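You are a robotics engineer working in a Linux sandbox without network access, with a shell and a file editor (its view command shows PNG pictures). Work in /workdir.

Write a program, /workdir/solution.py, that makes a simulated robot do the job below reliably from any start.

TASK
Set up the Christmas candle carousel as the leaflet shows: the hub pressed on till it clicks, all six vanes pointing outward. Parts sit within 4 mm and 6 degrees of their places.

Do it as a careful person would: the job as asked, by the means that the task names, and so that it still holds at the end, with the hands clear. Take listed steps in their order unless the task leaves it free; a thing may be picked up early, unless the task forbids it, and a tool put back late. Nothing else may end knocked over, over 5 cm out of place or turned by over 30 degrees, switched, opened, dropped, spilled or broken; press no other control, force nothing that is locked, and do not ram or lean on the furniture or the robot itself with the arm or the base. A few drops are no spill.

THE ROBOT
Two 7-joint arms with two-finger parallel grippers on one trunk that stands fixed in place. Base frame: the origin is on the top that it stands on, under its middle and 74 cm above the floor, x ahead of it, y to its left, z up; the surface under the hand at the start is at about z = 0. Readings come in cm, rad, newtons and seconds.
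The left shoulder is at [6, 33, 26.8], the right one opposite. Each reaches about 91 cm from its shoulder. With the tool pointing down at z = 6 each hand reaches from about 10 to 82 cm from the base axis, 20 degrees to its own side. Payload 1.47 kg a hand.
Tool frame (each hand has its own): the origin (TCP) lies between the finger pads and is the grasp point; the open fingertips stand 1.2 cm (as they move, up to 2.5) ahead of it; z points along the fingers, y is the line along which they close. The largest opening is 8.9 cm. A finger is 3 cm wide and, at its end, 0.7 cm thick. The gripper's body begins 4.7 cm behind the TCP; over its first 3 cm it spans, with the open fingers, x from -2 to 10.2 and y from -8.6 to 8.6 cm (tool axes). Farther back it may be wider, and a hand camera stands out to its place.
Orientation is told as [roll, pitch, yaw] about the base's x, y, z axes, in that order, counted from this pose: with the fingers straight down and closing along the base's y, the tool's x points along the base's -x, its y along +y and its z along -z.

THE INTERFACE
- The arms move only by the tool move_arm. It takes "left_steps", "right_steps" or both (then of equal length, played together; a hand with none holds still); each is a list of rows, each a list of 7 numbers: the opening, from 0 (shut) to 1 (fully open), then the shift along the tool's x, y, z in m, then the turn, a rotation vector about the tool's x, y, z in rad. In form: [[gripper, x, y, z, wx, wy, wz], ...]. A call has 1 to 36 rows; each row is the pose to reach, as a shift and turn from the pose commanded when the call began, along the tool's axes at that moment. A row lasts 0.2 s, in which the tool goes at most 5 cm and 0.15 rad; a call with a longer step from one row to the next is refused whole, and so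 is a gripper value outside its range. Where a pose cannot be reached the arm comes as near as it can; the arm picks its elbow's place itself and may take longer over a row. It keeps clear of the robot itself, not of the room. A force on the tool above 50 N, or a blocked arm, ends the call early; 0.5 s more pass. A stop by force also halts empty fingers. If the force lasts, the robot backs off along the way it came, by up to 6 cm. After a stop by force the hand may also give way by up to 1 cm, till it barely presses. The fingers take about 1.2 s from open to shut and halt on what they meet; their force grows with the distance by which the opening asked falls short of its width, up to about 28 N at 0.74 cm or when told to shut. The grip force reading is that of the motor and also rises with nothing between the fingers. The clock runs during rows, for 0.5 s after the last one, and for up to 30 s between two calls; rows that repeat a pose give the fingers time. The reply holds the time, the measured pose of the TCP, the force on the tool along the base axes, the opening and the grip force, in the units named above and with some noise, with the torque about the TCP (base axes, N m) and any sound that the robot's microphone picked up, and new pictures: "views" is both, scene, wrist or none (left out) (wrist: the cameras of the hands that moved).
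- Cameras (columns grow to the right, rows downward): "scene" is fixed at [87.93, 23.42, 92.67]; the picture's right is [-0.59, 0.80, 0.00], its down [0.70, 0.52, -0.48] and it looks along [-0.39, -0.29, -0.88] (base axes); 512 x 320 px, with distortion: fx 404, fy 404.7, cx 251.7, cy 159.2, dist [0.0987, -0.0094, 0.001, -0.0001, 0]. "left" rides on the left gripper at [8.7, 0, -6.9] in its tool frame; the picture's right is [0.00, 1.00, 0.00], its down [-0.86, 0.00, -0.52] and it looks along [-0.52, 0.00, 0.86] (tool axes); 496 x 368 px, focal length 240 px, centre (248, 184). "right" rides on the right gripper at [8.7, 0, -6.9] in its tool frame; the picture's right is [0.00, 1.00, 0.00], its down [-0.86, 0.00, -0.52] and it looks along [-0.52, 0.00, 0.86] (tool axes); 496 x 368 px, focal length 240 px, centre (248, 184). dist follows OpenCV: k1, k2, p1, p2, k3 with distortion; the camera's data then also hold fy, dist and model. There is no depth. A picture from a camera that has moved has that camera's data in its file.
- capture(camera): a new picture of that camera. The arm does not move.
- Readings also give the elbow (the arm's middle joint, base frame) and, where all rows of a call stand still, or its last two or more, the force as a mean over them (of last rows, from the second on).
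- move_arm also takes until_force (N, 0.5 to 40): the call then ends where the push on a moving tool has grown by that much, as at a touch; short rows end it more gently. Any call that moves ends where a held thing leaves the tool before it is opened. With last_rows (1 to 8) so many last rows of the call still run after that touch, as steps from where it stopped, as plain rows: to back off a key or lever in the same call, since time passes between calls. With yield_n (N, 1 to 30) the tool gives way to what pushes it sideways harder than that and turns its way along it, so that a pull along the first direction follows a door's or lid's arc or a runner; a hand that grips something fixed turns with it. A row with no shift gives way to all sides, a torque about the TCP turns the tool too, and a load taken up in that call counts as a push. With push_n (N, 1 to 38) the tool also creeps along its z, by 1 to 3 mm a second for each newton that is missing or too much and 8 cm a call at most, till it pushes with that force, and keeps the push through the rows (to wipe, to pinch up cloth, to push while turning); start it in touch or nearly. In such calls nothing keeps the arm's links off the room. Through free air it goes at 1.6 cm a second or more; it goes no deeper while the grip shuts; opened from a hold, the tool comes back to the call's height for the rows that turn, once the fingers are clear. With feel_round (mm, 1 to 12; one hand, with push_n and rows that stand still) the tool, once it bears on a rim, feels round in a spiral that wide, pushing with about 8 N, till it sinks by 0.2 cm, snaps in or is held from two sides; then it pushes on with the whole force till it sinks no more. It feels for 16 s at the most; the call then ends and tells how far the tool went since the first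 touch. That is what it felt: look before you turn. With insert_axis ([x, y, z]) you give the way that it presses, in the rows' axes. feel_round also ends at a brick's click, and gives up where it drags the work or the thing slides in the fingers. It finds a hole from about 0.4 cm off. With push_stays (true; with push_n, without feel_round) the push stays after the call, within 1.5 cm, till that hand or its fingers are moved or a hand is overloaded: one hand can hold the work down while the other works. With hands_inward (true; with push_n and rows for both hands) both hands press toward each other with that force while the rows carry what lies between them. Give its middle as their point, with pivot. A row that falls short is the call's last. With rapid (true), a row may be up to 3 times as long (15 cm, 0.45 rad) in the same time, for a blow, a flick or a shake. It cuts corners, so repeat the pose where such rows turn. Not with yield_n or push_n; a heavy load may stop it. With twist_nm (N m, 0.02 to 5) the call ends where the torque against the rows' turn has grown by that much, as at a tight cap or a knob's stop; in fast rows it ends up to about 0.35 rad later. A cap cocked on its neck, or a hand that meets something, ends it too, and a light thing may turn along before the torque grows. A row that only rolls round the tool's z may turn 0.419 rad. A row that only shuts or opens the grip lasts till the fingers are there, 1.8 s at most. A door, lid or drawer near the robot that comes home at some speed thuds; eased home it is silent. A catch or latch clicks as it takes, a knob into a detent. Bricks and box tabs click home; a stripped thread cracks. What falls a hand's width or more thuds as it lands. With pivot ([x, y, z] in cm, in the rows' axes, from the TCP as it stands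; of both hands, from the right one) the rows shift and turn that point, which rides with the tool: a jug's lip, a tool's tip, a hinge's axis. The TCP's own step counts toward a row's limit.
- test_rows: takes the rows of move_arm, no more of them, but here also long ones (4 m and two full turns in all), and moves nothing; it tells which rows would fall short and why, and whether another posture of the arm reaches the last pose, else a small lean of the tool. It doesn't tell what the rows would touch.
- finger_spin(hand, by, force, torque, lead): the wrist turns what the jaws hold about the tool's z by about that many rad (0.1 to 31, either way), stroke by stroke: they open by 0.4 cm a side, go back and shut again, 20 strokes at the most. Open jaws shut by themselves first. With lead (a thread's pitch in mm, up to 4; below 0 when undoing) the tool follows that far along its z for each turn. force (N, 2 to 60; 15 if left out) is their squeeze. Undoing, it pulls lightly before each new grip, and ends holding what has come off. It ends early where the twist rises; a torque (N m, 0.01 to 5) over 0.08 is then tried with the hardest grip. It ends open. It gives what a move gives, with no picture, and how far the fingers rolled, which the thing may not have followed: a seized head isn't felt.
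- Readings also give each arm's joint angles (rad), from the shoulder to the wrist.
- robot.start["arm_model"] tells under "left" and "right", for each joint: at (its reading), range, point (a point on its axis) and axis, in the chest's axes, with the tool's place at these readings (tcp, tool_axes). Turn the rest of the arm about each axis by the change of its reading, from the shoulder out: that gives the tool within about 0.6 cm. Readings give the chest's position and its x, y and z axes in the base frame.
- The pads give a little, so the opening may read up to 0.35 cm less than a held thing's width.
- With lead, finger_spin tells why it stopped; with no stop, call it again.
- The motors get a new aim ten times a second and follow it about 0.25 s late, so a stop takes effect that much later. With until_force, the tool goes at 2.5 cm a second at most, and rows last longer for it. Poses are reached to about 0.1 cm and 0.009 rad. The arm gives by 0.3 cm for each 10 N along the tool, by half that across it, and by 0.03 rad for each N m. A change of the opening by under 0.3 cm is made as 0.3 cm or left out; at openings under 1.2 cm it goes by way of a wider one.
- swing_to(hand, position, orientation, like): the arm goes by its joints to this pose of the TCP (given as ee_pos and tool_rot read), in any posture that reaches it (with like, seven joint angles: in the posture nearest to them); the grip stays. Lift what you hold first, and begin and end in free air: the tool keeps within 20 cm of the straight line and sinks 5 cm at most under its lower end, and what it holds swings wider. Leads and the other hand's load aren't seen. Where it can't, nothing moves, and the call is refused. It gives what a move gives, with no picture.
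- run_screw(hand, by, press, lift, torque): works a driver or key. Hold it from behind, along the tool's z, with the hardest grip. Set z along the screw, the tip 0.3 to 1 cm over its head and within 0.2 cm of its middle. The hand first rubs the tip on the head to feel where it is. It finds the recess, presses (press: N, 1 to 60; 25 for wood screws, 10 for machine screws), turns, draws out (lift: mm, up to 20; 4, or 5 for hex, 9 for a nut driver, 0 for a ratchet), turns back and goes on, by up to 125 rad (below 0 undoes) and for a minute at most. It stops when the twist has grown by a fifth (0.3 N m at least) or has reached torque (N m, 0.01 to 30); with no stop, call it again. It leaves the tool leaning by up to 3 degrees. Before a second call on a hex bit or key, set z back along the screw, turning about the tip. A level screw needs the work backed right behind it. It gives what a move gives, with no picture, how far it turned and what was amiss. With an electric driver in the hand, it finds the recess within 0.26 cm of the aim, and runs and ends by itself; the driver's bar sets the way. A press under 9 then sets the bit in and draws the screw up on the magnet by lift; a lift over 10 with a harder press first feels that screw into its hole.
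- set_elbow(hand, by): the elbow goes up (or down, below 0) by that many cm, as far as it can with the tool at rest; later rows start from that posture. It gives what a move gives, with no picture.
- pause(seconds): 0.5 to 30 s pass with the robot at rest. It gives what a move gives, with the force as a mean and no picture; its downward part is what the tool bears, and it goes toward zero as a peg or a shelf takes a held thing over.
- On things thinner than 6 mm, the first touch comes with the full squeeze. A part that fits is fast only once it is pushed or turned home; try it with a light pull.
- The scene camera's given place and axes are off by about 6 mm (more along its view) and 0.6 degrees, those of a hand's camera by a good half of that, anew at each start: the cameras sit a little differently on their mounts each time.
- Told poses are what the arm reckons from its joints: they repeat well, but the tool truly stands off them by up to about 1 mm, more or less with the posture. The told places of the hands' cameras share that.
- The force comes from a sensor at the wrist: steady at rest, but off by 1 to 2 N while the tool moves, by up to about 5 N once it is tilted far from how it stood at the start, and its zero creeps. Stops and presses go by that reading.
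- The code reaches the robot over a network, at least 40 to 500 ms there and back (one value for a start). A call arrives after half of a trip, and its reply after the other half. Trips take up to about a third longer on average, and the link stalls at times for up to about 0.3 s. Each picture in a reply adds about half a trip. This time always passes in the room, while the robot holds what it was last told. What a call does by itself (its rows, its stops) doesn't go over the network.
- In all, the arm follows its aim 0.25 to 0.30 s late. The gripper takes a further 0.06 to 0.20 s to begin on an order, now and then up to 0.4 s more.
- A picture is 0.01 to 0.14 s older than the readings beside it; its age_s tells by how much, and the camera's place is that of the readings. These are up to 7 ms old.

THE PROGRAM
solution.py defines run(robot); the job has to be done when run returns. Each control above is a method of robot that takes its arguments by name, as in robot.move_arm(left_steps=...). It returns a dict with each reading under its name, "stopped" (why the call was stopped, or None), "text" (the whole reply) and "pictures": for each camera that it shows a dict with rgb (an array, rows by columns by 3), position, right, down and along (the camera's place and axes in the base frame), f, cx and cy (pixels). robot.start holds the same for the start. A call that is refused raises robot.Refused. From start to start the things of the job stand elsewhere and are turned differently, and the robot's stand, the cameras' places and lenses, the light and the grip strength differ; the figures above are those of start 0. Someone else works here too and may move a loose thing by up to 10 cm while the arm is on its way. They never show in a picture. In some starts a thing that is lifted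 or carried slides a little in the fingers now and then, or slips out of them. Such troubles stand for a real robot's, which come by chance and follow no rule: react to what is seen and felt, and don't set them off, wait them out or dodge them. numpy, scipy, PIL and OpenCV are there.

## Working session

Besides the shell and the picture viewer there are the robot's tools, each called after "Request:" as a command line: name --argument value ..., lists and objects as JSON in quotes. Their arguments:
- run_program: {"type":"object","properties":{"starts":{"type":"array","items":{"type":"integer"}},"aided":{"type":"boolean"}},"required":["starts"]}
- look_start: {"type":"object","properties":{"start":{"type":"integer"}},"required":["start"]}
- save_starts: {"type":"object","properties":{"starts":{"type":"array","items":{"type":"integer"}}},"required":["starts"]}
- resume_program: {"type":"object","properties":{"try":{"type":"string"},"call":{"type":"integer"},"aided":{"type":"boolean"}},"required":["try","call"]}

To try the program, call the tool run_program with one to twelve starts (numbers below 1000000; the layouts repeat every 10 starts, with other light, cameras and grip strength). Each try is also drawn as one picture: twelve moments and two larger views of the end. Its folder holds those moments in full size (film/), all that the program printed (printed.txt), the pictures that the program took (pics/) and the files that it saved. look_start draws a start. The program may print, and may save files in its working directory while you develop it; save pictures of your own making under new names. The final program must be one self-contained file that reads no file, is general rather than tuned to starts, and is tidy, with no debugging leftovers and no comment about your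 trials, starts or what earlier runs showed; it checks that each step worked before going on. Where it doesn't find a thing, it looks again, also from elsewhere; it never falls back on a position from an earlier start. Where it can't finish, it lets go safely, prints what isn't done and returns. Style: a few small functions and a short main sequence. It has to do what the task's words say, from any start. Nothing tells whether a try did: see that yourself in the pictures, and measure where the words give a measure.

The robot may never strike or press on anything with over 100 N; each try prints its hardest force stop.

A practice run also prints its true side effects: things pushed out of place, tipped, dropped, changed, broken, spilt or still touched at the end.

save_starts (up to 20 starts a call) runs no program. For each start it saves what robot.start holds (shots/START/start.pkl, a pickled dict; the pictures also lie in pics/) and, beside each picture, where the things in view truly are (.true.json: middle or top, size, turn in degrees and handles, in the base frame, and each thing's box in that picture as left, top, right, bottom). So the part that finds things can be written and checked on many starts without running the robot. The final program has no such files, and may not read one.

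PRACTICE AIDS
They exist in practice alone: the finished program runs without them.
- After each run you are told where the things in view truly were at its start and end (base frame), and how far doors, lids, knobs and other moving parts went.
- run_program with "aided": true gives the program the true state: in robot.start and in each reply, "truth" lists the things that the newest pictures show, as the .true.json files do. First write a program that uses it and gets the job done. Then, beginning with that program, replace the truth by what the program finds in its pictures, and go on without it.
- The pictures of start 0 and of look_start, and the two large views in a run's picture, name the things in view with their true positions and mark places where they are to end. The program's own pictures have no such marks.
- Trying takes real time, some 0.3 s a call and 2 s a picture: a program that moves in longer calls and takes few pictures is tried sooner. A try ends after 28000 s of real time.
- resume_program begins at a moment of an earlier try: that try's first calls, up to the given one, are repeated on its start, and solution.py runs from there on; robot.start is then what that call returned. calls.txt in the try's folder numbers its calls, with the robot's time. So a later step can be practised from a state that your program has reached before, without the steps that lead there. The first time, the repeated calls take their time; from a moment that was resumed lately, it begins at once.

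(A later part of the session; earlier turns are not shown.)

```bash
cd /workdir && f(){ awk "/PICK #/{n=substr(\$2,2)+0; p=(n>=$2 && n<=$3)} p" runs/015_start$1/dev.txt | sed 's/stopped in row//' | cut -c1-250; echo; }; f 26 104 175 | grep -v "fit base\|fit beam" | head -70; f 29 238 246; f 29 315 340 | grep -v until
```

```text
PICK #106 beam left [60.78 15.45  1.  ] yaw89.9 tilt[0. 0.]
   #108 t322 l {'until_force': 8} [60.72, 15.42, 9.79] F[0.0, -0.2, 0.0] g4.39 el[23.79, 27.79, 50.1] j7 -1.244 
   #110 t325 l {'until_force': 6} [60.74, 15.42, 7.83] F[0.2, -0.3, 0.3] g4.39 el[24.51, 27.6, 49.5] j7 -1.243 
   #111 t328 l {'until_force': 6} [60.77, 15.4, 3.78] F[0.0, -0.2, 0.3] g4.39 el[26.0, 27.2, 48.0] j7 -1.237 
  hold #115 [-0.04  0.04  0.01] [-0.  -0.2  0. ] TRUE-est [ 0.02 -7.99 -0.07] yaw90.0 tilt0
   #117 t343 l {'until_force': 6} [46.74, -13.62, 23.47] F[-0.2, 0.0, 0.6] g2.81 el[19.71, 19.7, 49.6] j7 -0.66  9 (left hand): touch
  hold #120 [-0.03  0.02  0.03] [-0.2 -0.1  0. ] TRUE-est [ 0.01 -7.97 -0.06] yaw90.0 tilt0
   #122 t352 l {'until_force': 6} [46.76, -13.63, 23.47] F[0.1, 0.0, 0.4] g2.81 el[19.91, 19.7, 49.51] j7 -0.658  10 (left hand): touch
  hold #125 [-0.04  0.    0.02] [-0.3 -0.2  0. ] TRUE-est [ 0.   -7.99 -0.08] yaw90.0 tilt0
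   #127 t366 l {'until_force': 6} [46.76, -13.52, 20.43] F[-0.1, 0.0, 2.1] g2.81 el[20.11, 19.8, 49.51] j7 -0.656 
   #128 t371 l {'until_force': 6} [46.75, -13.56, 18.52] F[-0.1, 0.3, 3.6] g2.81 el[20.3, 19.69, 49.29] j7 -0.653 
  hold #131 [-0.34  0.01  0.19] [-0.1 15.7  0.1] TRUE-est [ 0.07 -7.46  2.07] yaw90.0 tilt15
   #133 t386 l {'until_force': 6} [46.76, -14.08, 20.48] F[-0.1, 0.2, 2.4] g2.81 el[22.0, 13.79, 42.97] j7 -0.592 
   #134 t391 l {'until_force': 6} [46.76, -14.07, 18.57] F[0.0, -0.3, 3.0] g2.81 el[22.11, 14.1, 43.21] j7 -0.579 
  hold #137 [-0.59  0.01  0.07] [-0.3 29.9  0.1] TRUE-est [ 0.06 -7.18  1.7 ] yaw90.0 tilt14
   #138 t397 l {} [44.08, -13.87, 24.77] F[-0.3, 0.0, -1.1] g2.81 el[21.31, 9.39, 36.6] j7 -0.641 left hand out of reach, approached as far as the arm can: row 3 (row 3: the arm is stretched; short by 1.5 cm and 0.07 rad)
   #139 t398 l {} [44.08, -13.88, 24.74] F[0.0, -0.1, -0.9] g2.81 el[21.28, 9.49, 36.88] j7 -0.646 left hand out of reach, approached as far as the arm can: row 1 (row 1: the arm is stretched; short by 1.4 cm and 0.052 rad)
   #140 t399 l {} [44.07, -13.82, 24.69] F[-0.1, 0.0, -0.9] g2.81 el[21.38, 9.2, 35.99] j7 -0.654 left hand out of reach, approached as far as the arm can: row 1 (row 1: the arm is stretched; short by 1.4 cm and 0.052 rad)
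Trying again: the left arm does not reach
   #143 t407 l {'until_force': 8} [60.77, 14.94, 10.81] F[-0.3, 0.2, -1.0] g2.81 el[25.12, 21.5, 46.5] j7 -0.906 
   #145 t416 l {'until_force': 6} [60.81, 14.89, 4.87] F[0.0, 0.0, -0.8] g2.81 el[26.78, 20.71, 44.19] j7 -0.864 
   #146 t420 l {'until_force': 6} [60.82, 14.85, 3.93] F[0.5, 0.1, -0.2] g2.81 el[26.98, 20.59, 43.91] j7 -0.859  13 (left hand): touch
   #149 t431 l {'until_force': 6} [60.75, 15.04, 4.79] F[0.0, 0.0, -1.0] g2.81 el[26.7, 20.88, 44.4] j7 -0.855 
   #150 t434 l {'until_force': 6} [60.79, 14.98, 3.96] F[-0.5, 0.0, -0.3] g2.81 el[27.0, 20.68, 44.0] j7 -0.848  14 (left hand): touch
   #153 t445 l {'until_force': 6} [60.81, 14.8, 4.8] F[-0.2, -0.4, -1.3] g2.81 el[26.79, 20.8, 44.19] j7 -0.855 
   #154 t449 l {'until_force': 6} [60.83, 14.7, 3.95] F[-0.7, -0.1, -0.1] g2.81 el[27.09, 20.71, 43.8] j7 -0.85  13 (left hand): touch
   #157 t460 l {'until_force': 6} [60.72, 14.92, 4.86] F[-0.4, 0.1, -1.2] g2.81 el[26.8, 21.01, 44.4] j7 -0.853 
   #158 t464 l {'until_force': 6} [60.76, 14.89, 3.93] F[-0.5, 0.1, -0.5] g2.81 el[27.12, 20.91, 44.0] j7 -0.846  15 (left hand): touch
   #161 t474 l {'until_force': 6} [60.86, 14.86, 4.75] F[-0.3, 0.0, -0.9] g2.81 el[26.9, 21.0, 44.3] j7 -0.852 
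   #162 t478 l {'until_force': 6} [60.91, 14.85, 3.94] F[-0.8, 0.0, 0.0] g2.81 el[27.2, 20.9, 43.9] j7 -0.846  13 (left hand): touch
   #165 t489 l {'until_force': 6} [60.77, 15.1, 4.86] F[-0.1, -0.2, -1.2] g2.81 el[26.9, 21.21, 44.48] j7 -0.85 
   #166 t492 l {'until_force': 6} [60.84, 15.09, 3.97] F[0.1, -0.3, -0.3] g2.81 el[27.19, 21.03, 43.9] j7 -0.841  13 (left hand): touch
   #169 t503 l {'until_force': 6} [60.78, 14.68, 4.71] F[-0.3, -0.1, -1.1] g2.81 el[27.01, 20.99, 44.19] j7 -0.84 
   #170 t506 l {'until_force': 6} [60.74, 14.64, 3.96] F[-0.4, 0.1, -0.1] g2.81 el[27.21, 20.9, 43.9] j7 -0.833  13 (left hand): touch
   #173 t517 l {'until_force': 6} [60.65, 14.91, 4.79] F[-0.1, -0.1, -1.2] g2.81 el[26.9, 21.3, 44.41] j7 -0.843 
   #174 t521 l {'until_force': 6} [60.69, 14.87, 3.96] F[-0.6, -0.1, 0.0] g2.81 el[27.19, 21.1, 44.0] j7 -0.836  13 (left hand): touch
   #177 t532 l {'until_force': 6} [60.96, 14.85, 4.81] F[0.0, 0.0, -1.3] g2.81 el[27.09, 21.3, 44.29] j7 -0.84 
   #178 t535 l {'until_force': 6} [60.95, 14.86, 3.95] F[-0.9, 0.0, 0.2] g2.81 el[27.29, 21.2, 43.9] j7 -0.834  13 (left hand): touch
   #180 t545 l {'until_force': 4} [60.97, 14.89, 5.29] F[0.0, -0.2, -1.0] g2.81 el[26.99, 21.41, 44.39] j7 -0.848 
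   #181 t549 l {'until_force': 4} [60.94, 14.83, 3.95] F[-0.3, -0.2, -0.2] g2.81 el[27.31, 21.21, 43.92] j7 -0.838  17 (left hand): touch
  release #181 at [60.93 15.38  1.38] yaw89.5 tilt[ 0.  -0.1]
  relocated #189 beam [60.95  7.98  1.  ] yaw90.0 tilt[0. 0.] TRUE-est [0.05 0.12 0.  ] yaw90.0 tilt0

PICK #238 vane right [ 53.28 -30.11   2.3 ] yaw-90.2 tilt[0. 0.]
   #240 t597 r {'until_force': 8} [53.23, -31.58, 12.32] F[0.4, -0.1, 0.0] g2.96 el[15.59, -32.68, 55.01] j7 1.6 
  #241 fit vane [ 53.26 -30.08   2.3 ] yaw-90.0 tilt[0. 0.] moved[-0.03 -0.02  0.  ] [0.  0.  0.1] share 0.82 TRUE-est [0.05 0.11 0.  ] yaw-90.0 tilt0
   #242 t599 r {'until_force': 6} [53.23, -31.61, 10.39] F[0.2, 0.2, 0.1] g2.96 el[16.5, -32.7, 54.6] j7 1.6 
   #243 t602 r {'until_force': 6} [53.26, -31.54, 6.4] F[0.0, 0.2, 0.0] g2.96 el[18.79, -32.59, 53.72] j7 1.6 
Trying again: INJECT drop
  release #248 at [ 53.76 -30.83   7.41] yaw-90.1 tilt[-0.1  0.1]
  relocated #256 vane [ 52.58 -31.42   2.3 ] yaw-85.7 tilt[0. 0.] TRUE-est [-0.07  0.14 -0.5 ] yaw-90.0 tilt20

PICK #316 vane right [ 52.58 -31.42   2.3 ] yaw-85.7 tilt[0. 0.]
  #319 fit vane [ 52.82 -31.59   2.3 ] yaw-88.3 tilt[0. 0.] moved[0.19 0.22 0.  ] [ 0.   0.  -2.6] share 0.39 TRUE-est [-0.06  0.32 -0.5 ] yaw-90.0 tilt20
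Trying again: the vane has moved
  relocated #326 vane [ 52.63 -31.43   2.3 ] yaw-86.3 tilt[0. 0.] TRUE-est [-0.06  0.15 -0.5 ] yaw-90.0 tilt20
PICK #326 vane right [ 52.63 -31.43   2.3 ] yaw-86.3 tilt[0. 0.]
  #329 fit vane [ 52.79 -31.61   2.3 ] yaw-88.4 tilt[0. 0.] moved[0.19 0.16 0.  ] [ 0.   0.  -2.2] share 0.39 TRUE-est [-0.03  0.34 -0.5 ] yaw-90.0 tilt20
Trying again: the vane has moved
  relocated #336 vane [ 52.62 -31.44   2.3 ] yaw-86.4 tilt[0. 0.] TRUE-est [-0.04  0.16 -0.5 ] yaw-90.0 tilt20
PICK #336 vane right [ 52.62 -31.44   2.3 ] yaw-86.4 tilt[0. 0.]
  #339 fit vane [ 52.82 -31.6    2.3 ] yaw-88.3 tilt[0. 0.] moved[0.17 0.19 0.  ] [ 0.   0.  -1.9] share 0.41 TRUE-est [-0.07  0.33 -0.5 ] yaw-90.0 tilt20
  #345 fit hub [ 51.85 -13.58  19.02] yaw89.9 tilt[-1.4 -0.5] moved[ 0.   -0.05  0.  ] [ 0.3 -0.2  0.1] share 0.65
  #345 fit vane [ 58.18 -13.56  24.25] yaw-89.8 tilt[-0.9 -2.2] moved[-0.05 -0.04  0.03] [-0.7  1.8 -0. ] share 0.28 TRUE-est [ 0.03  0.25 -0.35] yaw-89.0 tilt20
  hold #345 [ 0.43 -0.02 -0.13] [ -0.8 -13.5  -0. ] TRUE-est [0.01 0.01 0.19] yaw-89.0 tilt20
  release #347 at [ 51.85 -16.2   19.97] yaw-89.9 tilt[-1.6 -0.7]
  #350 fit vane [ 51.92 -16.19  19.92] yaw-91.3 tilt[-1.2 -1. ] moved[-0.01  0.07 -0.05] [-0.4  0.3 -1.4] share 0.49 TRUE-est [ 0.03 -0.05 -0.43] yaw-91.0 tilt13
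  inplace True vane off[0.01 0.1  0.25] [-0.2  0.5 -1.1]
```

```bash
cd /workdir && ls && cat build.sh && wc -l src/* && cat src/a_geom.py src/b_parts.py
```

```text
__pycache__
build.sh
dev.py
devhook.py
dv.py
explib.py
extra.py
fake.py
inject.py
m1.py
m2.py
m3.py
m4.py
m5.py
mkresume.py
pics
resume.py
runs
scan.py
shots
slips.py
solution.py
src
src_011
src_013
src_014
start0
t_col.py
t_find.py
t_hold.py
t_hold2.py
t_leaf.py
t_mem.py
t_rel.py
t_stat.py
t_survey.py
t_sv.py
t_sv2.py
t_sv3.py
t_vane.py
t_vane2.py
t_vane3.py
tools.py
v
yaws.py
#!/bin/bash
cd /workdir; cat src/*.py > solution.py; for f in "$@"; do cat $f >> solution.py; done; python3 -m py_compile solution.py && wc -l solution.py
   89 src/a_geom.py
  130 src/b_parts.py
  240 src/c_fit.py
  189 src/d_arm.py
  399 src/e_job.py
 1047 total
"""Assembles the candle carousel in the leaflet's order.

Lengths are in cm. A pose is a 4 x 4 matrix. Parts are found by colour, measured by fitting
their outlines to the hand cameras' pictures, and seated by touch.
"""
from itertools import product

import cv2
import numpy as np
from scipy.spatial import ConvexHull
from scipy.spatial.transform import Rotation

rad = np.radians
TURN = 2 * np.pi


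# ---------------------------------------------------------------- poses

def pose(at=(0, 0, 0), turn=(0, 0, 0)):
    """Pose from a position and a rotation vector."""
    matrix = np.eye(4)
    matrix[:3, :3] = Rotation.from_rotvec(turn).as_matrix()
    matrix[:3, 3] = at
    return matrix


def upright(at, yaw=0.0):
    return pose(at, (0, 0, yaw))


def shift(x=0.0, y=0.0, z=0.0):
    return pose((x, y, z))


def tool_pose(at, yaw, pitch=0.0, roll=0.0):
    """Pose of a tool, from the angles that the robot reports."""
    return pose(at, Rotation.from_euler("xyz", [roll, pitch, yaw]).as_rotvec()) @ np.diag([-1.0, 1, -1, 1])


def inv(matrix):
    return np.linalg.inv(matrix)


def apply(matrix, points):
    return np.asarray(points, float) @ matrix[:3, :3].T + matrix[:3, 3]


def distance(first, second):
    return np.linalg.norm((first - second)[:3, 3])


def turn_of(matrix):
    return Rotation.from_matrix(matrix[:3, :3]).as_rotvec()


def angle_between(first, second):
    return np.linalg.norm(turn_of(inv(first) @ second))


def yaw_of(matrix):
    return np.arctan2(matrix[1, 0], matrix[0, 0])


def lean_of(matrix):
    return np.arccos(np.clip(matrix[2, 2], -1, 1))


def wrap(angle, period=TURN):
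    return (angle + period / 2) % period - period / 2


def ring(radius, z, x=0.0, y=0.0, count=32):
    angle = np.arange(count) * TURN / count
    return np.column_stack([x + radius * np.cos(angle), y + radius * np.sin(angle), np.full(count, float(z))])


def lathe(*profile, x=0.0, y=0.0):
    """Corners of a round convex solid, from (radius, height) pairs."""
    return np.vstack([ring(radius, z, x, y, 48 if radius > 3 else 20) for radius, z in profile])


def oblong(xs, ys, z):
    return np.array([(xs[0], ys[0], z), (xs[1], ys[0], z), (xs[1], ys[1], z), (xs[0], ys[1], z)], float)


def block(xs, ys, zs):
    return np.vstack([oblong(xs, ys, z) for z in zs])


# ---------------------------------------------------------------- the parts

# Ranges, each with the lower and upper bounds of log(red / green) and log(green / blue).
COLOURS = {"wood": [((0.18, 0.40), (0.50, 0.80))], "mat": [((-0.20, -0.30), (0.12, 0.08))],
           "red": [((0.52, -0.20), (2.50, 0.90))], "green": [((-2.00, 0.20), (-0.05, 2.00))],
           "ivory": [((0.08, 0.14), (0.32, 0.38))],
           "glossy red": [((0.25, -0.20), (0.90, 0.28)), ((0.90, -0.20), (2.50, 0.55))]}


class Solid:
    """A convex body that shows an outline and hides what lies behind it."""

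    def __init__(self, corners):
        self.corners = corners
        self.planes = np.unique(ConvexHull(corners).equations.round(5), axis=0)

    def hides(self, eye, points, margin=-0.04):
        height = self.planes[:, :3] @ eye + self.planes[:, 3] - margin
        slope = (points - eye) @ self.planes[:, :3].T
        crossing = -height / np.where(np.abs(slope) < 1e-9, 1e-9, slope)
        enter = np.where(slope < 0, crossing, 0).max(axis=1)
        leave = np.where(slope >= 0, crossing, 1).min(axis=1)
        return enter < np.minimum(leave, 1)


class Shape:
    """A kind of part, with its origin at its foot.

    marks: rims and holes on its faces. probes: (colour, least share, points) by which it is searched for.
    period: the turn after which it looks the same, 0 if it is round. rest: height of its foot in the kit.
    grip, width, lean: where the TCP goes, the width there, and the tool's pitch.
    depth: how far it goes into or over its seat.
    """

    def __init__(self, name, solids, marks, probes, period, rest, spacing, step=0.3,
                 grip=None, width=0.0, lean=0.0, depth=0.0, holes=()):
        self.name, self.solids, self.marks = name, [Solid(corners) for corners in solids], marks
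        self.probes, self.period, self.rest, self.spacing, self.step = probes, period, rest, spacing, step
        self.grip, self.width, self.lean, self.depth, self.holes = grip, width, lean, depth, holes
        self.points = surface_points(self.solids)
        self.height = self.points[:, 2].max()

    def flat(self, slide, turn):
        """Spreads for a part that stands level."""
        return slide, slide, 0, 0, 0, turn if self.period else 0

    def free(self, slide, rise, tilt, turn):
        return slide, slide, rise, tilt, tilt, turn if self.period else 0


def surface_points(solids):
    """Corners, with points between them on the solids that have few."""
    clouds = [solid.corners for solid in solids]
    between = [(part * cloud[:, None] + (1 - part) * cloud).reshape(-1, 3)
               for cloud in clouds if len(cloud) <= 16 for part in (0.1, 0.2, 0.3, 0.4, 0.5)]
    return np.unique(np.vstack(clouds + between).round(1), axis=0)


def on_axis(*heights):
    return [(0, 0, z) for z in heights]


ON_MAT = ("mat", 0.2, ring(5, 0, count=12))
SOCKETS = [(0, -7.5), (0, 7.5)]
CUPS = [(x, y) for x in (6.5, -6.5) for y in (-6.5, 6.5)]
BASE = Shape(
    "base",
    [lathe((11.53, 0.2), (11.53, 1.7), (11.25, 2.1)), lathe((1.38, 2.1), (1.38, 4.3))]
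    + [lathe((1.38, 2.1), (1.38, 3.47), x=x, y=y) for x, y in SOCKETS]
    + [lathe((r, low), (r, high), x=x, y=y) for x, y in CUPS for r, low, high in ((1.59, 2.1, 2.3), (0.95, 2.3, 3.66))],
    [ring(1.38, 4.3), ring(0.38, 4.3, count=12)] + [ring(r, 3.47, x, y, 16) for x, y in SOCKETS for r in (1.38, 0.53)],
    [("red", 0.3, [(dx, y, 3.4) for _, y in SOCKETS for dx in (-1, 1)]),
     ("wood", 0.6, ring(10, 2.1, count=6)), ("mat", 0.4, ring(13, 0, count=12))],
    period=np.pi, rest=1.0, spacing=10, step=0.6)

TREE_HOLES = [(3.56, 0), (-3.56, 0)]
TURNTABLE = Shape(
    "turntable",
    [lathe((5.2, 2.22), (5.2, 3.15)), lathe((0.65, 3.15), (0.65, 9.95), (0.4, 10.3)),
     lathe((0.3, 10.3), (0.3, 17.2), (0.2, 17.4)), lathe((0.2, 0), (0.3, 0.2), (0.3, 2.22))],
    [ring(5.2, 3.15, count=48)] + [ring(0.36, 3.15, x, y, 12) for x, y in TREE_HOLES],
    [("red", 0.5, on_axis(6, 8.5)), ("ivory", 0.5, ring(4.4, 3.15, count=8))],
    period=np.pi, rest=1.3, spacing=6, grip=(0, 0, 15.0), width=0.6, depth=2.2,
    holes=[(x, y, 3.15) for x, y in TREE_HOLES])

TREE = Shape(
    "tree",
    [lathe((1.19, 0.82), (1.19, 2.0)), lathe((1.22, 2.0), (0.77, 3.05)), lathe((1.03, 3.05), (0.52, 4.2)),
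     lathe((0.77, 4.2), (0.05, 5.82)), lathe((0.25, 0), (0.32, 0.15), (0.32, 0.82))], [],
    [("green", 0.7, on_axis(1.5, 2.5, 3.5, 4.5)), ON_MAT],
    period=0, rest=1.4, spacing=2.4, grip=(-0.5, 0, 3.85), width=2.4, lean=rad(-22), depth=0.82)

PILLAR = Shape(
    "pillar",
    [lathe((0.4, 0), (0.5, 0.2), (0.5, 1.3)), lathe((0.89, 1.3), (0.89, 2.3)), lathe((0.87, 3.2), (0.87, 11)),
     lathe((0.89, 12.2), (0.89, 13.1)), lathe((0.5, 13.1), (0.5, 14.25), (0.35, 14.5))], [ring(0.89, 13.1, count=16)],
    [("wood", 0.75, on_axis(3, 6, 9, 11, 13)), ON_MAT],
    period=0, rest=1.4, spacing=3, grip=(0, 0, 12.3), width=1.8, depth=1.3)

BEAM = Shape(
    "beam", [block((-9.5, 9.5), (-1.4, 1.4), (0, 1.4))],
    [oblong((-9.5, 9.5), (-1.4, 1.4), 1.4)] + [ring(r, 1.4, x, 0, 12) for r, x in ((0.52, -7.5), (0.35, 0), (0.52, 7.5))],
    [("glossy red", 0.6, [(x, 0, 1.4) for x in xs]) for xs in ((-8.6, 8.6), (-5.5, -2, 2, 5.5))],
    period=np.pi, rest=1.0, spacing=4, step=0.5, grip=(0, 0, 2.8), width=2.8, depth=4.2)

CANDLE = Shape(
    "candle", [lathe((0.6, 0), (0.69, 0.15), (0.69, 6.48), (0.2, 7.22))], [],
    [("ivory", 0.6, on_axis(3, 4.2, 5.4, 6.5)), ON_MAT],
    period=0, rest=1.0, spacing=2, grip=(-0.4, 0, 6.2), width=1.4, lean=rad(-12), depth=1.65)

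VANE_HOLES = [upright((0, 0, 0), k * TURN / 6) @ shift(2.6) for k in range(6)]
HUB = Shape(
    "hub", [lathe((3.75, 0), (3.75, 2)), lathe((0.73, 2), (0.73, 3.17), (0.33, 3.78))],
    [ring(3.75, 2, count=48)] + [apply(hole, oblong((-0.365, 0.365), (-0.365, 0.365), 2)) for hole in VANE_HOLES],
    [("green", 0.6, ring(3.3, 2, count=6))],
    period=TURN / 6, rest=1.0, spacing=5, step=0.4, grip=(0, 0, 2.6), width=7.5, depth=1.5,
    holes=[apply(hole, (0, 0, 2)) for hole in VANE_HOLES])

BLADE = pose((0, 0, 1.87), (-0.42, 0, 0))
BLADE_EDGE = [(4.82, 0.87), (9.12, 3.3), (10.35, 2.14), (10.85, 0.2)]
VANE = Shape(
    "vane",
    [block((-0.34, 0.34), (-0.34, 0.34), (0, 1.32)), block((-0.57, 5.12), (-0.58, 0.58), (1.32, 2.48)),
     apply(BLADE, [(x, side * y, z) for x, y in BLADE_EDGE for side in (-1, 1) for z in (-0.12, 0.15)])],
    [oblong((-0.57, 5.12), (-0.58, 0.58), 2.48), apply(BLADE, ring(1.03, 0.15, 8.58, 0, 20))],
    [("red", 0.5, apply(BLADE, [(8.58, 0, 0.15)])),
     ("wood", 0.8, np.vstack([apply(BLADE, ring(1.7, 0.15, 8.5, 0, 6)), [(x, 0, 2.48) for x in (0, 2, 4, 5.5)]]))],
    period=TURN, rest=2.3, spacing=5, step=0.4, grip=(1.5, 0, 4.1), width=1.2, depth=1.32)
```

```bash
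cd /workdir && cat src/c_fit.py src/d_arm.py
```

```text
# ---------------------------------------------------------------- measuring

def finger_solids(gap):
    tip = 2.5 - 1.3 * (gap / 8.9) ** 3
    return [Solid(block((-1.6, 1.6), sorted((side * inner, side * outer)), zs))
            for side in (-1, 1)
            for inner, outer, zs in ((gap / 2, gap / 2 + 0.9, (-4, tip)), (gap / 2, gap / 2 + 2.6, (-6, tip - 3)))]


class View:
    """One picture. `mount` corrects the camera's told pose and is shared by all views of a hand."""

    def __init__(self, picture, mount, tool=None, gap=8.9):
        self.picture, self.mount, self.tool = picture, mount, tool
        self.fingers = [] if tool is None else finger_solids(gap)
        axes = np.column_stack([picture[name] for name in ("right", "down", "along")])
        self.told = pose(picture["position"], Rotation.from_matrix(axes).as_rotvec())
        self.rgb = cv2.GaussianBlur(np.asarray(picture["rgb"], np.float32), (0, 0), 0.7)
        self.slopes = [cv2.Sobel(self.rgb, -1, dx, 1 - dx, scale=0.125) for dx in (1, 0)]
        self.hue = -np.diff(np.log(self.rgb + 3), axis=2)
        self.clear = np.pad(np.ones(np.array(self.rgb.shape[:2]) - 4, np.float32), 2)
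        for finger in self.fingers:
            cv2.fillConvexPoly(self.clear, cv2.convexHull(self.project(apply(tool, finger.corners)).astype(np.int32)), 0)

    def camera(self):
        return self.told @ pose(self.mount[:3], self.mount[3:])

    def project(self, points):
        local = apply(inv(self.camera()), points)
        flat = local[..., :2] / np.maximum(local[..., 2:], 0.5)
        lens = self.picture
        if "dist" in lens:
            square = np.minimum((flat ** 2).sum(axis=-1, keepdims=True), 2)
            flat = flat * (1 + lens["dist"][0] * square + lens["dist"][1] * square ** 2)
        return flat * (lens["f"], lens.get("fy", lens["f"])) + (lens["cx"] - 0.5, lens["cy"] - 0.5)

    def shows(self, points):
        """Which points lie inside the picture and are not behind the fingers."""
        pixels = self.project(points)
        seen = ((pixels > 4) & (pixels < np.array(self.rgb.shape[1::-1]) - 5)).all(axis=1)
        for finger in self.fingers:
            into = inv(self.tool)
            seen &= ~finger.hides(apply(into, self.camera()[:3, 3]), apply(into, points), 0.05)
        return seen

    def likeness(self, pixels, colour):
        """From 0 to 1: how well these pixels have the colour."""
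        hue = sample(self.hue, pixels)
        outside = np.min([np.maximum(low - hue, hue - high).max(axis=-1) for low, high in COLOURS[colour]], axis=0)
        return np.clip(1 - outside / 0.08, 0, 1)

    def edge_strength(self, pixels, normals):
        """Colour step across the normals at these pixels."""
        dx, dy = (sample(image, pixels) for image in self.slopes)
        nx, ny = normals[..., :1], normals[..., 1:]
        across, along = np.linalg.norm(dx * nx + dy * ny, axis=-1), np.linalg.norm(dx * ny - dy * nx, axis=-1)
        return np.maximum(across - 0.5 * along, 0)

    def edge_weight(self, pixels, strength):
        """From 0 to 1: how far a step of this strength stands out of the grain."""
        grain = 1.4 + 0.045 * sample(self.rgb, pixels).mean(axis=-1)
        return strength ** 2 / (strength ** 2 + grain ** 2)


def sample(image, pixels):
    flat = pixels.reshape(-1, 1, 2).astype(np.float32)
    values = [cv2.remap(image, flat[i:i + 30000], None, cv2.INTER_LINEAR, borderMode=cv2.BORDER_REPLICATE)
              for i in range(0, len(flat), 30000)]
    return np.concatenate(values).reshape(pixels.shape[:-1] + image.shape[2:])


def hidden(view, points, bodies, margin=0.1):
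    """Which points lie behind one of the bodies, given as (shape, pose) and grown by the margin."""
    behind = np.zeros(len(points), bool)
    for shape, where in bodies:
        eye, local = apply(inv(where), view.camera()[:3, 3]), apply(inv(where), points)
        for solid in shape.solids:
            behind |= solid.hides(eye, local, margin)
    return behind


def outline(view, shape, where, others=()):
    """Visible points on the shape's edges (in its own frame) and their normals in the picture."""
    loops = [solid.corners[cv2.convexHull(view.project(apply(where, solid.corners)).astype(np.float32),
                                          returnPoints=False)[:, 0]] for solid in shape.solids] + shape.marks
    starts, ends = np.vstack(loops), np.vstack([np.roll(loop, -1, axis=0) for loop in loops])
    run = view.project(apply(where, ends)) - view.project(apply(where, starts))
    length = np.linalg.norm(run, axis=1) + 1e-6
    count = np.clip(np.round(length / 2.5), 1, 60).astype(int)
    edge = np.repeat(np.arange(len(count)), count)
    part = np.concatenate([(np.arange(n) + 0.5) / n for n in count])[:, None]
    points = starts[edge] + part * (ends - starts)[edge]
    normals = (run[:, ::-1] * (1, -1) / length[:, None])[edge]
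    placed = apply(where, points)
    seen = (view.shows(placed) & (length[edge] > 0.5)
            & ~hidden(view, placed, [(shape, where)], -0.04) & ~hidden(view, placed, others))
    return points[seen], normals[seen]


def nearest_edges(view, pixels, normals, reach):
    """For each outline point the best edge along its normal: its offset in pixels and a weight."""
    steps = np.arange(-reach - 0.5, reach + 0.6, 0.5)
    strength = view.edge_strength(pixels[:, None] + steps[:, None] * normals[:, None], normals[:, None])
    middle = strength[:, 1:-1]
    peaks = (middle >= strength[:, :-2]) & (middle > strength[:, 2:])
    best = 1 + np.argmax(peaks * np.sqrt(middle) * np.exp(-(steps[1:-1] / reach) ** 2), axis=1)
    before, at, after = (strength[np.arange(len(best)), best + k] for k in (-1, 0, 1))
    offset = steps[best] + np.clip(0.25 * (before - after) / np.minimum(before - 2 * at + after, -1e-6), -0.5, 0.5)
    return offset, peaks.any(axis=1) * view.edge_weight(pixels, at)


NARROW = (5, 4, 3, 2, 2, 1.5)  # how far edges are looked for in each round of a fit, in pixels
WIDE = (14, 11, 8, 6) + NARROW[1:]


def adjust(sights, values, spreads, reaches=NARROW):
    """Fits `values` so that outlines lie on edges; `spreads` says how far each is trusted to be off.

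    sights(values) lists (view, shape, pose, others). Returns the values and the share of edges found.
    """
    values, spreads = np.array(values, float), np.array(spreads, float)
    first, free, share = values.copy(), np.flatnonzero(spreads), 0.0
    for reach in reaches:
        edges = [outline(*sight) for sight in sights(values)]

        def across(trial):
            return np.concatenate([(view.project(apply(where, points)) * normals).sum(axis=1)
                                   for (view, _, where, _), (points, normals) in zip(sights(trial), edges)])

        found = [nearest_edges(view, view.project(apply(where, points)), normals, reach)
                 for (view, _, where, _), (points, normals) in zip(sights(values), edges) if len(points)]
        if sum(len(offset) for offset, _ in found) < 12:
            return first, 0.0
        offset, weight = (np.concatenate(column) for column in zip(*found))
        slope = np.column_stack([(across(values + 1e-3 * spreads * (np.arange(len(values)) == i)) - across(values))
                                 / 1e-3 for i in free])
        moved, step, miss = (values - first)[free] / spreads[free], np.zeros(len(free)), offset
        for _ in range(4):
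            trust = 0.3 * weight / (1 + (miss / (0.3 * reach)) ** 2)
            step = np.linalg.solve(slope.T * trust @ slope + np.eye(len(free)), slope.T * trust @ offset - moved)
            miss = offset - slope @ step
        values[free] += step * spreads[free]
        share = np.mean(weight * (np.abs(miss) < 0.9))
    sights(values)
    return values, share


def refine(shape, views, where, spreads, others=(), about=None, **options):
    """Improves a pose. `spreads` are three shifts and three turns in the frame `about` (default: its own)."""
    about = where if about is None else about
    rest = inv(about) @ where

    def moved(values):
        return about @ pose(values[:3], values[3:]) @ rest

    values, share = adjust(lambda values: [(view, shape, moved(values), others) for view in views],
                           np.zeros(6), spreads, **options)
    return moved(values), share


def turn_to_holes(view, where, holes, others, reach):
    """Turns a pose about its axis, by up to `reach`, till the holes lie on the darkest spots."""
    def darkness(turned):
        middles = apply(turned, holes)
        shown = view.shows(middles) & ~hidden(view, middles, others)
        inside, outside = (np.log(3 + sample(view.rgb, view.project(middles[:, None] + ring(radius, 0, count=10))).mean(axis=2))
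                           for radius in (0.17, 0.6))
        return (shown * (np.percentile(outside, 30, axis=1) - inside.mean(axis=1))).sum()

    return max((where @ upright((0, 0, 0), yaw) for yaw in np.arange(-reach, reach, rad(1))), key=darkness)


# ---------------------------------------------------------------- finding

def placed_points(spots, points):
    """Points of a shape for each of the spots (x, y, z, yaw)."""
    cos, sin = np.cos(spots[:, 3:]), np.sin(spots[:, 3:])
    x, y, z = np.transpose(points)
    return spots[:, None, :3] + np.stack([cos * x - sin * y, sin * x + cos * y, z + 0 * cos], axis=-1)


def colour_scores(views, spots, colour, points):
    total, seen = 0, 0
    for view in views:
        pixels = view.project(placed_points(spots, points))
        clear = sample(view.clear, pixels)
        total, seen = total + (clear * view.likeness(pixels, colour)).sum(axis=1), seen + clear.sum(axis=1)
    return total / np.maximum(seen, len(points))


def edge_scores(views, spots, shape):
    """How well the outline meets edges at each spot; spots that lie close together share one outline."""
    total, seen = np.zeros(len(spots)), np.zeros(len(spots))
    tiles = np.unique(np.round(spots / (6, 6, 1, 0.4)), axis=0, return_inverse=True)[1].ravel()
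    for members in (np.flatnonzero(tiles == tile) for tile in range(tiles.max() + 1)):
        middle = spots[members].mean(axis=0)
        for view in views:
            points, normals = outline(view, shape, upright(middle[:3], middle[3]))
            if len(points) > 8:
                every = 1 + len(points) // 60
                pixels = view.project(placed_points(spots[members], points[::every]))
                total[members] += every * view.edge_weight(pixels, view.edge_strength(pixels, normals[::every])).sum(axis=1)
                seen[members] += len(points)
    return total / np.maximum(seen, 40)


def coloured_spots(shape, views, around, reach):
    """Rows of x, y, z, yaw and a score for the places that have the shape's colours."""
    xs, ys = (around[i] + np.arange(-reach[i], reach[i], shape.step) for i in (0, 1))
    for yaw in np.arange(0, shape.period - 0.01, rad(6)) if shape.period else [0.0]:
        spots = np.stack(np.meshgrid(xs, ys, shape.rest, yaw, 1.0), axis=-1).reshape(-1, 5)
        for colour, least, points in shape.probes:
            if len(spots):
                score = colour_scores(views, spots[:, :4], colour, points)
                spots[:, 4] *= score
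                spots = spots[score > least]
        yield spots


def search(shape, views, around, reach, count=1):
    """Poses of up to `count` parts of this shape that stand within `reach` (x, y) of a point, best first."""
    spots, colours = np.hsplit(np.vstack(list(coloured_spots(shape, views, around, reach))), [4])
    if not len(spots):
        return []
    scores, fits, found = colours.ravel() ** 0.5 * edge_scores(views, spots, shape), [], []
    for _ in range(4 * count + 3):
        if not scores.any():
            break
        best = spots[np.argmax(scores)]
        where, share = refine(shape, views, upright(best[:3], best[3]), shape.flat(0.4, 0.08))
        spot = np.array([[*where[:3, 3], yaw_of(where)]])
        colour = np.prod([colour_scores(views, spot, colour, points) for colour, _, points in shape.probes])
        fits += [(share * colour, where)] if share > 0.3 else []
        scores[np.linalg.norm(spots[:, :2] - best[:2], axis=1) < 0.4 * shape.spacing] = 0
    for _, where in sorted(fits, key=lambda fit: -fit[0]):
        if all(distance(where, other) > shape.spacing for other in found):
            found.append(where)
    return found[:count]


# ---------------------------------------------------------------- moving

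FINGERTIP = 2.55  # from the TCP, when shut


class Trouble(Exception):
    """A step did not go as planned."""


class Part:
    def __init__(self, shape, where):
        self.shape, self.pose, self.seated = shape, where, False
        self.carried = []  # the parts that are seated on this one
        self.grip = None  # the tool's pose for taking it, in its own frame
        self.home = self.origin = where  # where it was first seen, and where it was last taken from
        self.failures, self.blocked = 0, []  # blocked: grasps that the fingers could not get down to

    def move(self, where):
        for part in self.carried:
            part.move(where @ inv(self.pose) @ part.pose)
        self.pose = where

    def grasp(self):
        return self.pose @ self.grip


def raised(where, height):
    return shift(z=height) @ where


def heading(tool):
    return np.arctan2(-tool[0, 1], tool[1, 1])


def blend(start, end, part, swing=0.0):
    """The pose `part` of the way from start to end, going `swing` round the vertical on the way."""
    rest = turn_of(inv(upright((0, 0, 0), swing) @ start) @ end)
    between = upright((0, 0, 0), swing * part) @ start @ pose(turn=rest * part)
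    between[:3, 3] = (1 - part) * start[:3, 3] + part * end[:3, 3]
    return between


def line(start, end, step):
    count = int(np.ceil(max(distance(start, end) / step, angle_between(start, end) / 0.13, 1)))
    return [blend(start, end, k / count) for k in range(1, count + 1)]


def gripper_points(gap):
    """The lowest points of the fingers, their links, the body and the camera, in the tool's frame."""
    half = gap / 2
    fingers = [(x, side * y, z) for x in (-1.6, 0, 1.6) for side in (-1, 1)
               for y, z in ((half, 2.5), (half + 0.8, 2.5), (half + 2.2, -0.3), (half + 4.2, -2.5))]
    body = [(x, y, z) for xs, half_width, z in (((-2.5, 3), 4.7, -4.3), ((3, 10.8), 1.4, -6.5), ((-5.8, -2.5), 3, -8.1))
            for x in np.linspace(*xs, 6) for y in np.linspace(-half_width, half_width, 7)]
    return np.vstack([fingers, body])


class Skyline:
    """Map of the heights of parts, each widened by a margin."""

    CORNER, CELL = np.array([0.0, -90.0]), 0.25

    def __init__(self, parts, margin, floor):
        heights = np.full((720, 400), floor, np.float32)
        bodies = [apply(part.pose, solid.corners) for part in parts for solid in part.shape.solids]
        for body in sorted(bodies, key=lambda corners: corners[:, 2].max()):
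            cv2.fillConvexPoly(heights, cv2.convexHull(self.cells(body)), max(floor, float(body[:, 2].max())))
        size = 2 * round(margin / self.CELL) + 1
        self.heights = cv2.dilate(heights, cv2.getStructuringElement(cv2.MORPH_ELLIPSE, (size, size)))

    def cells(self, points):
        return np.round((points[:, :2] - self.CORNER) / self.CELL).astype(np.int32)

    def clearance(self, points):
        column, row = np.clip(self.cells(points), 0, (399, 719)).T
        return (points[:, 2] - self.heights[row, column]).min()


class Arm:
    def __init__(self, robot, side):
        self.robot, self.side, self.sign = robot, side, 1 if side == "left" else -1
        self.shoulder = np.add(robot.start["chest position"], robot.start["arm_model"][side]["point"][0])
        self.mount, self.opening = np.zeros(6), 1.0
        self.load, self.hold = None, None  # the part in the fingers and its pose in the tool's frame
        self.sounds = []
        self.read(robot.start)
        self.command = self.pose  # rows count from the commanded pose, which the readings scatter about

    def read(self, reply):
        roll, pitch, yaw = reply[self.side + "_tool_rot"]
        self.pose = tool_pose(reply[self.side + "_ee_pos"], yaw, pitch, roll)
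        self.gap, self.force = reply[self.side + "_finger_gap"], np.array(reply[self.side + "_contact_force"])
        self.wrist_angle = reply[self.side + "_joint angles"][6]
        self.sounds += [str(reply["heard"])] if reply.get("heard") else []
        if self.load:
            self.load.move(self.pose @ self.hold)

    def clicked(self):
        return any(word in sound for sound in self.sounds for word in ("snap", "click"))

    def look(self):
        return View(self.robot.capture(camera=self.side)["pictures"][self.side], self.mount, self.pose, self.gap)

    def call(self, poses, **options):
        """One call with a row for each pose. Returns why it was stopped, if it was."""
        steps = [inv(self.command) @ where for where in poses + poses[-1:]]
        rows = [[float(v) for v in (self.opening, *step[:3, 3] / 100, *turn_of(step))] for step in steps]
        try:
            reply = self.robot.move_arm(**{self.side + "_steps": rows}, **options)
        except self.robot.Refused as refusal:
            raise Trouble(f"a move was refused: {refusal}")
        force = self.force
        self.read(reply)
        if reply["stopped"] or "push_n" in options:
            self.command = self.pose
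        elif self.force[2] - force[2] > 2:
            self.command = poses[-1]
        else:
            error = distance(self.pose, poses[-1])
            self.command = blend(poses[-1], self.pose, max(0.25, error ** 2 / (error ** 2 + 0.015)))
        return reply["stopped"]

    def follow(self, poses, **options):
        """Goes through the poses. Returns whether a touch that was asked for ended it."""
        while poses:
            turns_far = max(angle_between(self.command, where) for where in poses[:35]) > 2.9
            count = 20 if turns_far else 35
            stopped, poses = self.call(poses[:count], **options), poses[count:]
            if stopped and "as much as was asked" not in stopped:
                raise Trouble(stopped)
            if stopped:
                return True
        return False

    def go(self, target, step=3.0, **options):
        return self.follow(line(self.command, target, step), **options)

    def reach(self, target, step=1.5):
        """Goes straight to a pose in free air and makes sure of being there."""
        for _ in range(3):
            self.go(target, step)
            if distance(self.pose, target) < 0.15:
                return
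        if distance(self.pose, target) > 0.3:
            raise Trouble(f"the {self.side} arm does not reach")

    def set_gap(self, gap):
        self.opening = min(gap / 8.9, 1.0)
        self.follow([self.command])

    def wrist(self, tool):
        """From the shoulder to the wrist."""
        return apply(tool, (0, 0, -24.7)) - self.shoulder

    def twist(self, tool):
        """The tool's heading, counted from the one at which the last joint is in the middle of its range."""
        x, y, _ = self.wrist(tool)
        return wrap(heading(tool) - np.pi - np.arctan2(y, x))

    def swing_towards(self, target):
        """The turn round the vertical that keeps the last joint within its range."""
        joint = self.sign * self.wrist_angle
        rough = self.twist(target) - joint - wrap(self.twist(self.pose) - joint)
        return rough + wrap(heading(target) - heading(self.pose) - rough)

    def travel(self, target, parts):
        """Goes up, over whatever stands in the way, and down to the target."""
        skyline = Skyline([part for part in parts if part is not self.load], margin=2.0, floor=8.5)
        body = gripper_points(max(self.gap, 8.9 * self.opening))
        if self.load:
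            body = np.vstack([body, apply(self.hold, self.load.shape.points)])
        swing = self.swing_towards(target)
        count = int(max(np.linalg.norm((target - self.pose)[:2, 3]) / 1.0, abs(swing) / 0.06,
                        angle_between(self.pose, target) / 0.06)) + 1
        way = [blend(self.pose, target, k / count, swing) for k in range(count + 1)]
        level = np.array([where[2, 3] for where in way])
        need = level + [max(0, 1.5 - skyline.clearance(apply(where, body))) for where in way]
        need = (need - 0.8 * np.abs(np.subtract.outer(range(count + 1), range(count + 1)))).max(axis=1)
        need = np.minimum(np.maximum.accumulate(need), np.maximum.accumulate(need[::-1])[::-1])
        way = [raised(where, lift) for where, lift in zip(way, need - level)]
        way = [self.command] + way[:-1:2] + [way[-1]]
        self.follow([where for start, end in zip(way, way[1:]) for where in line(start, end, 3.2)])
        if distance(way[-1], target) > 0.01 and self.go(target, 0.5, until_force=8):
            self.go(way[-1])
            raise Trouble(f"the {self.side} hand met something on its way down")
        if distance(self.pose, target) > 1.0:
            raise Trouble(f"the {self.side} arm does not reach")
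```

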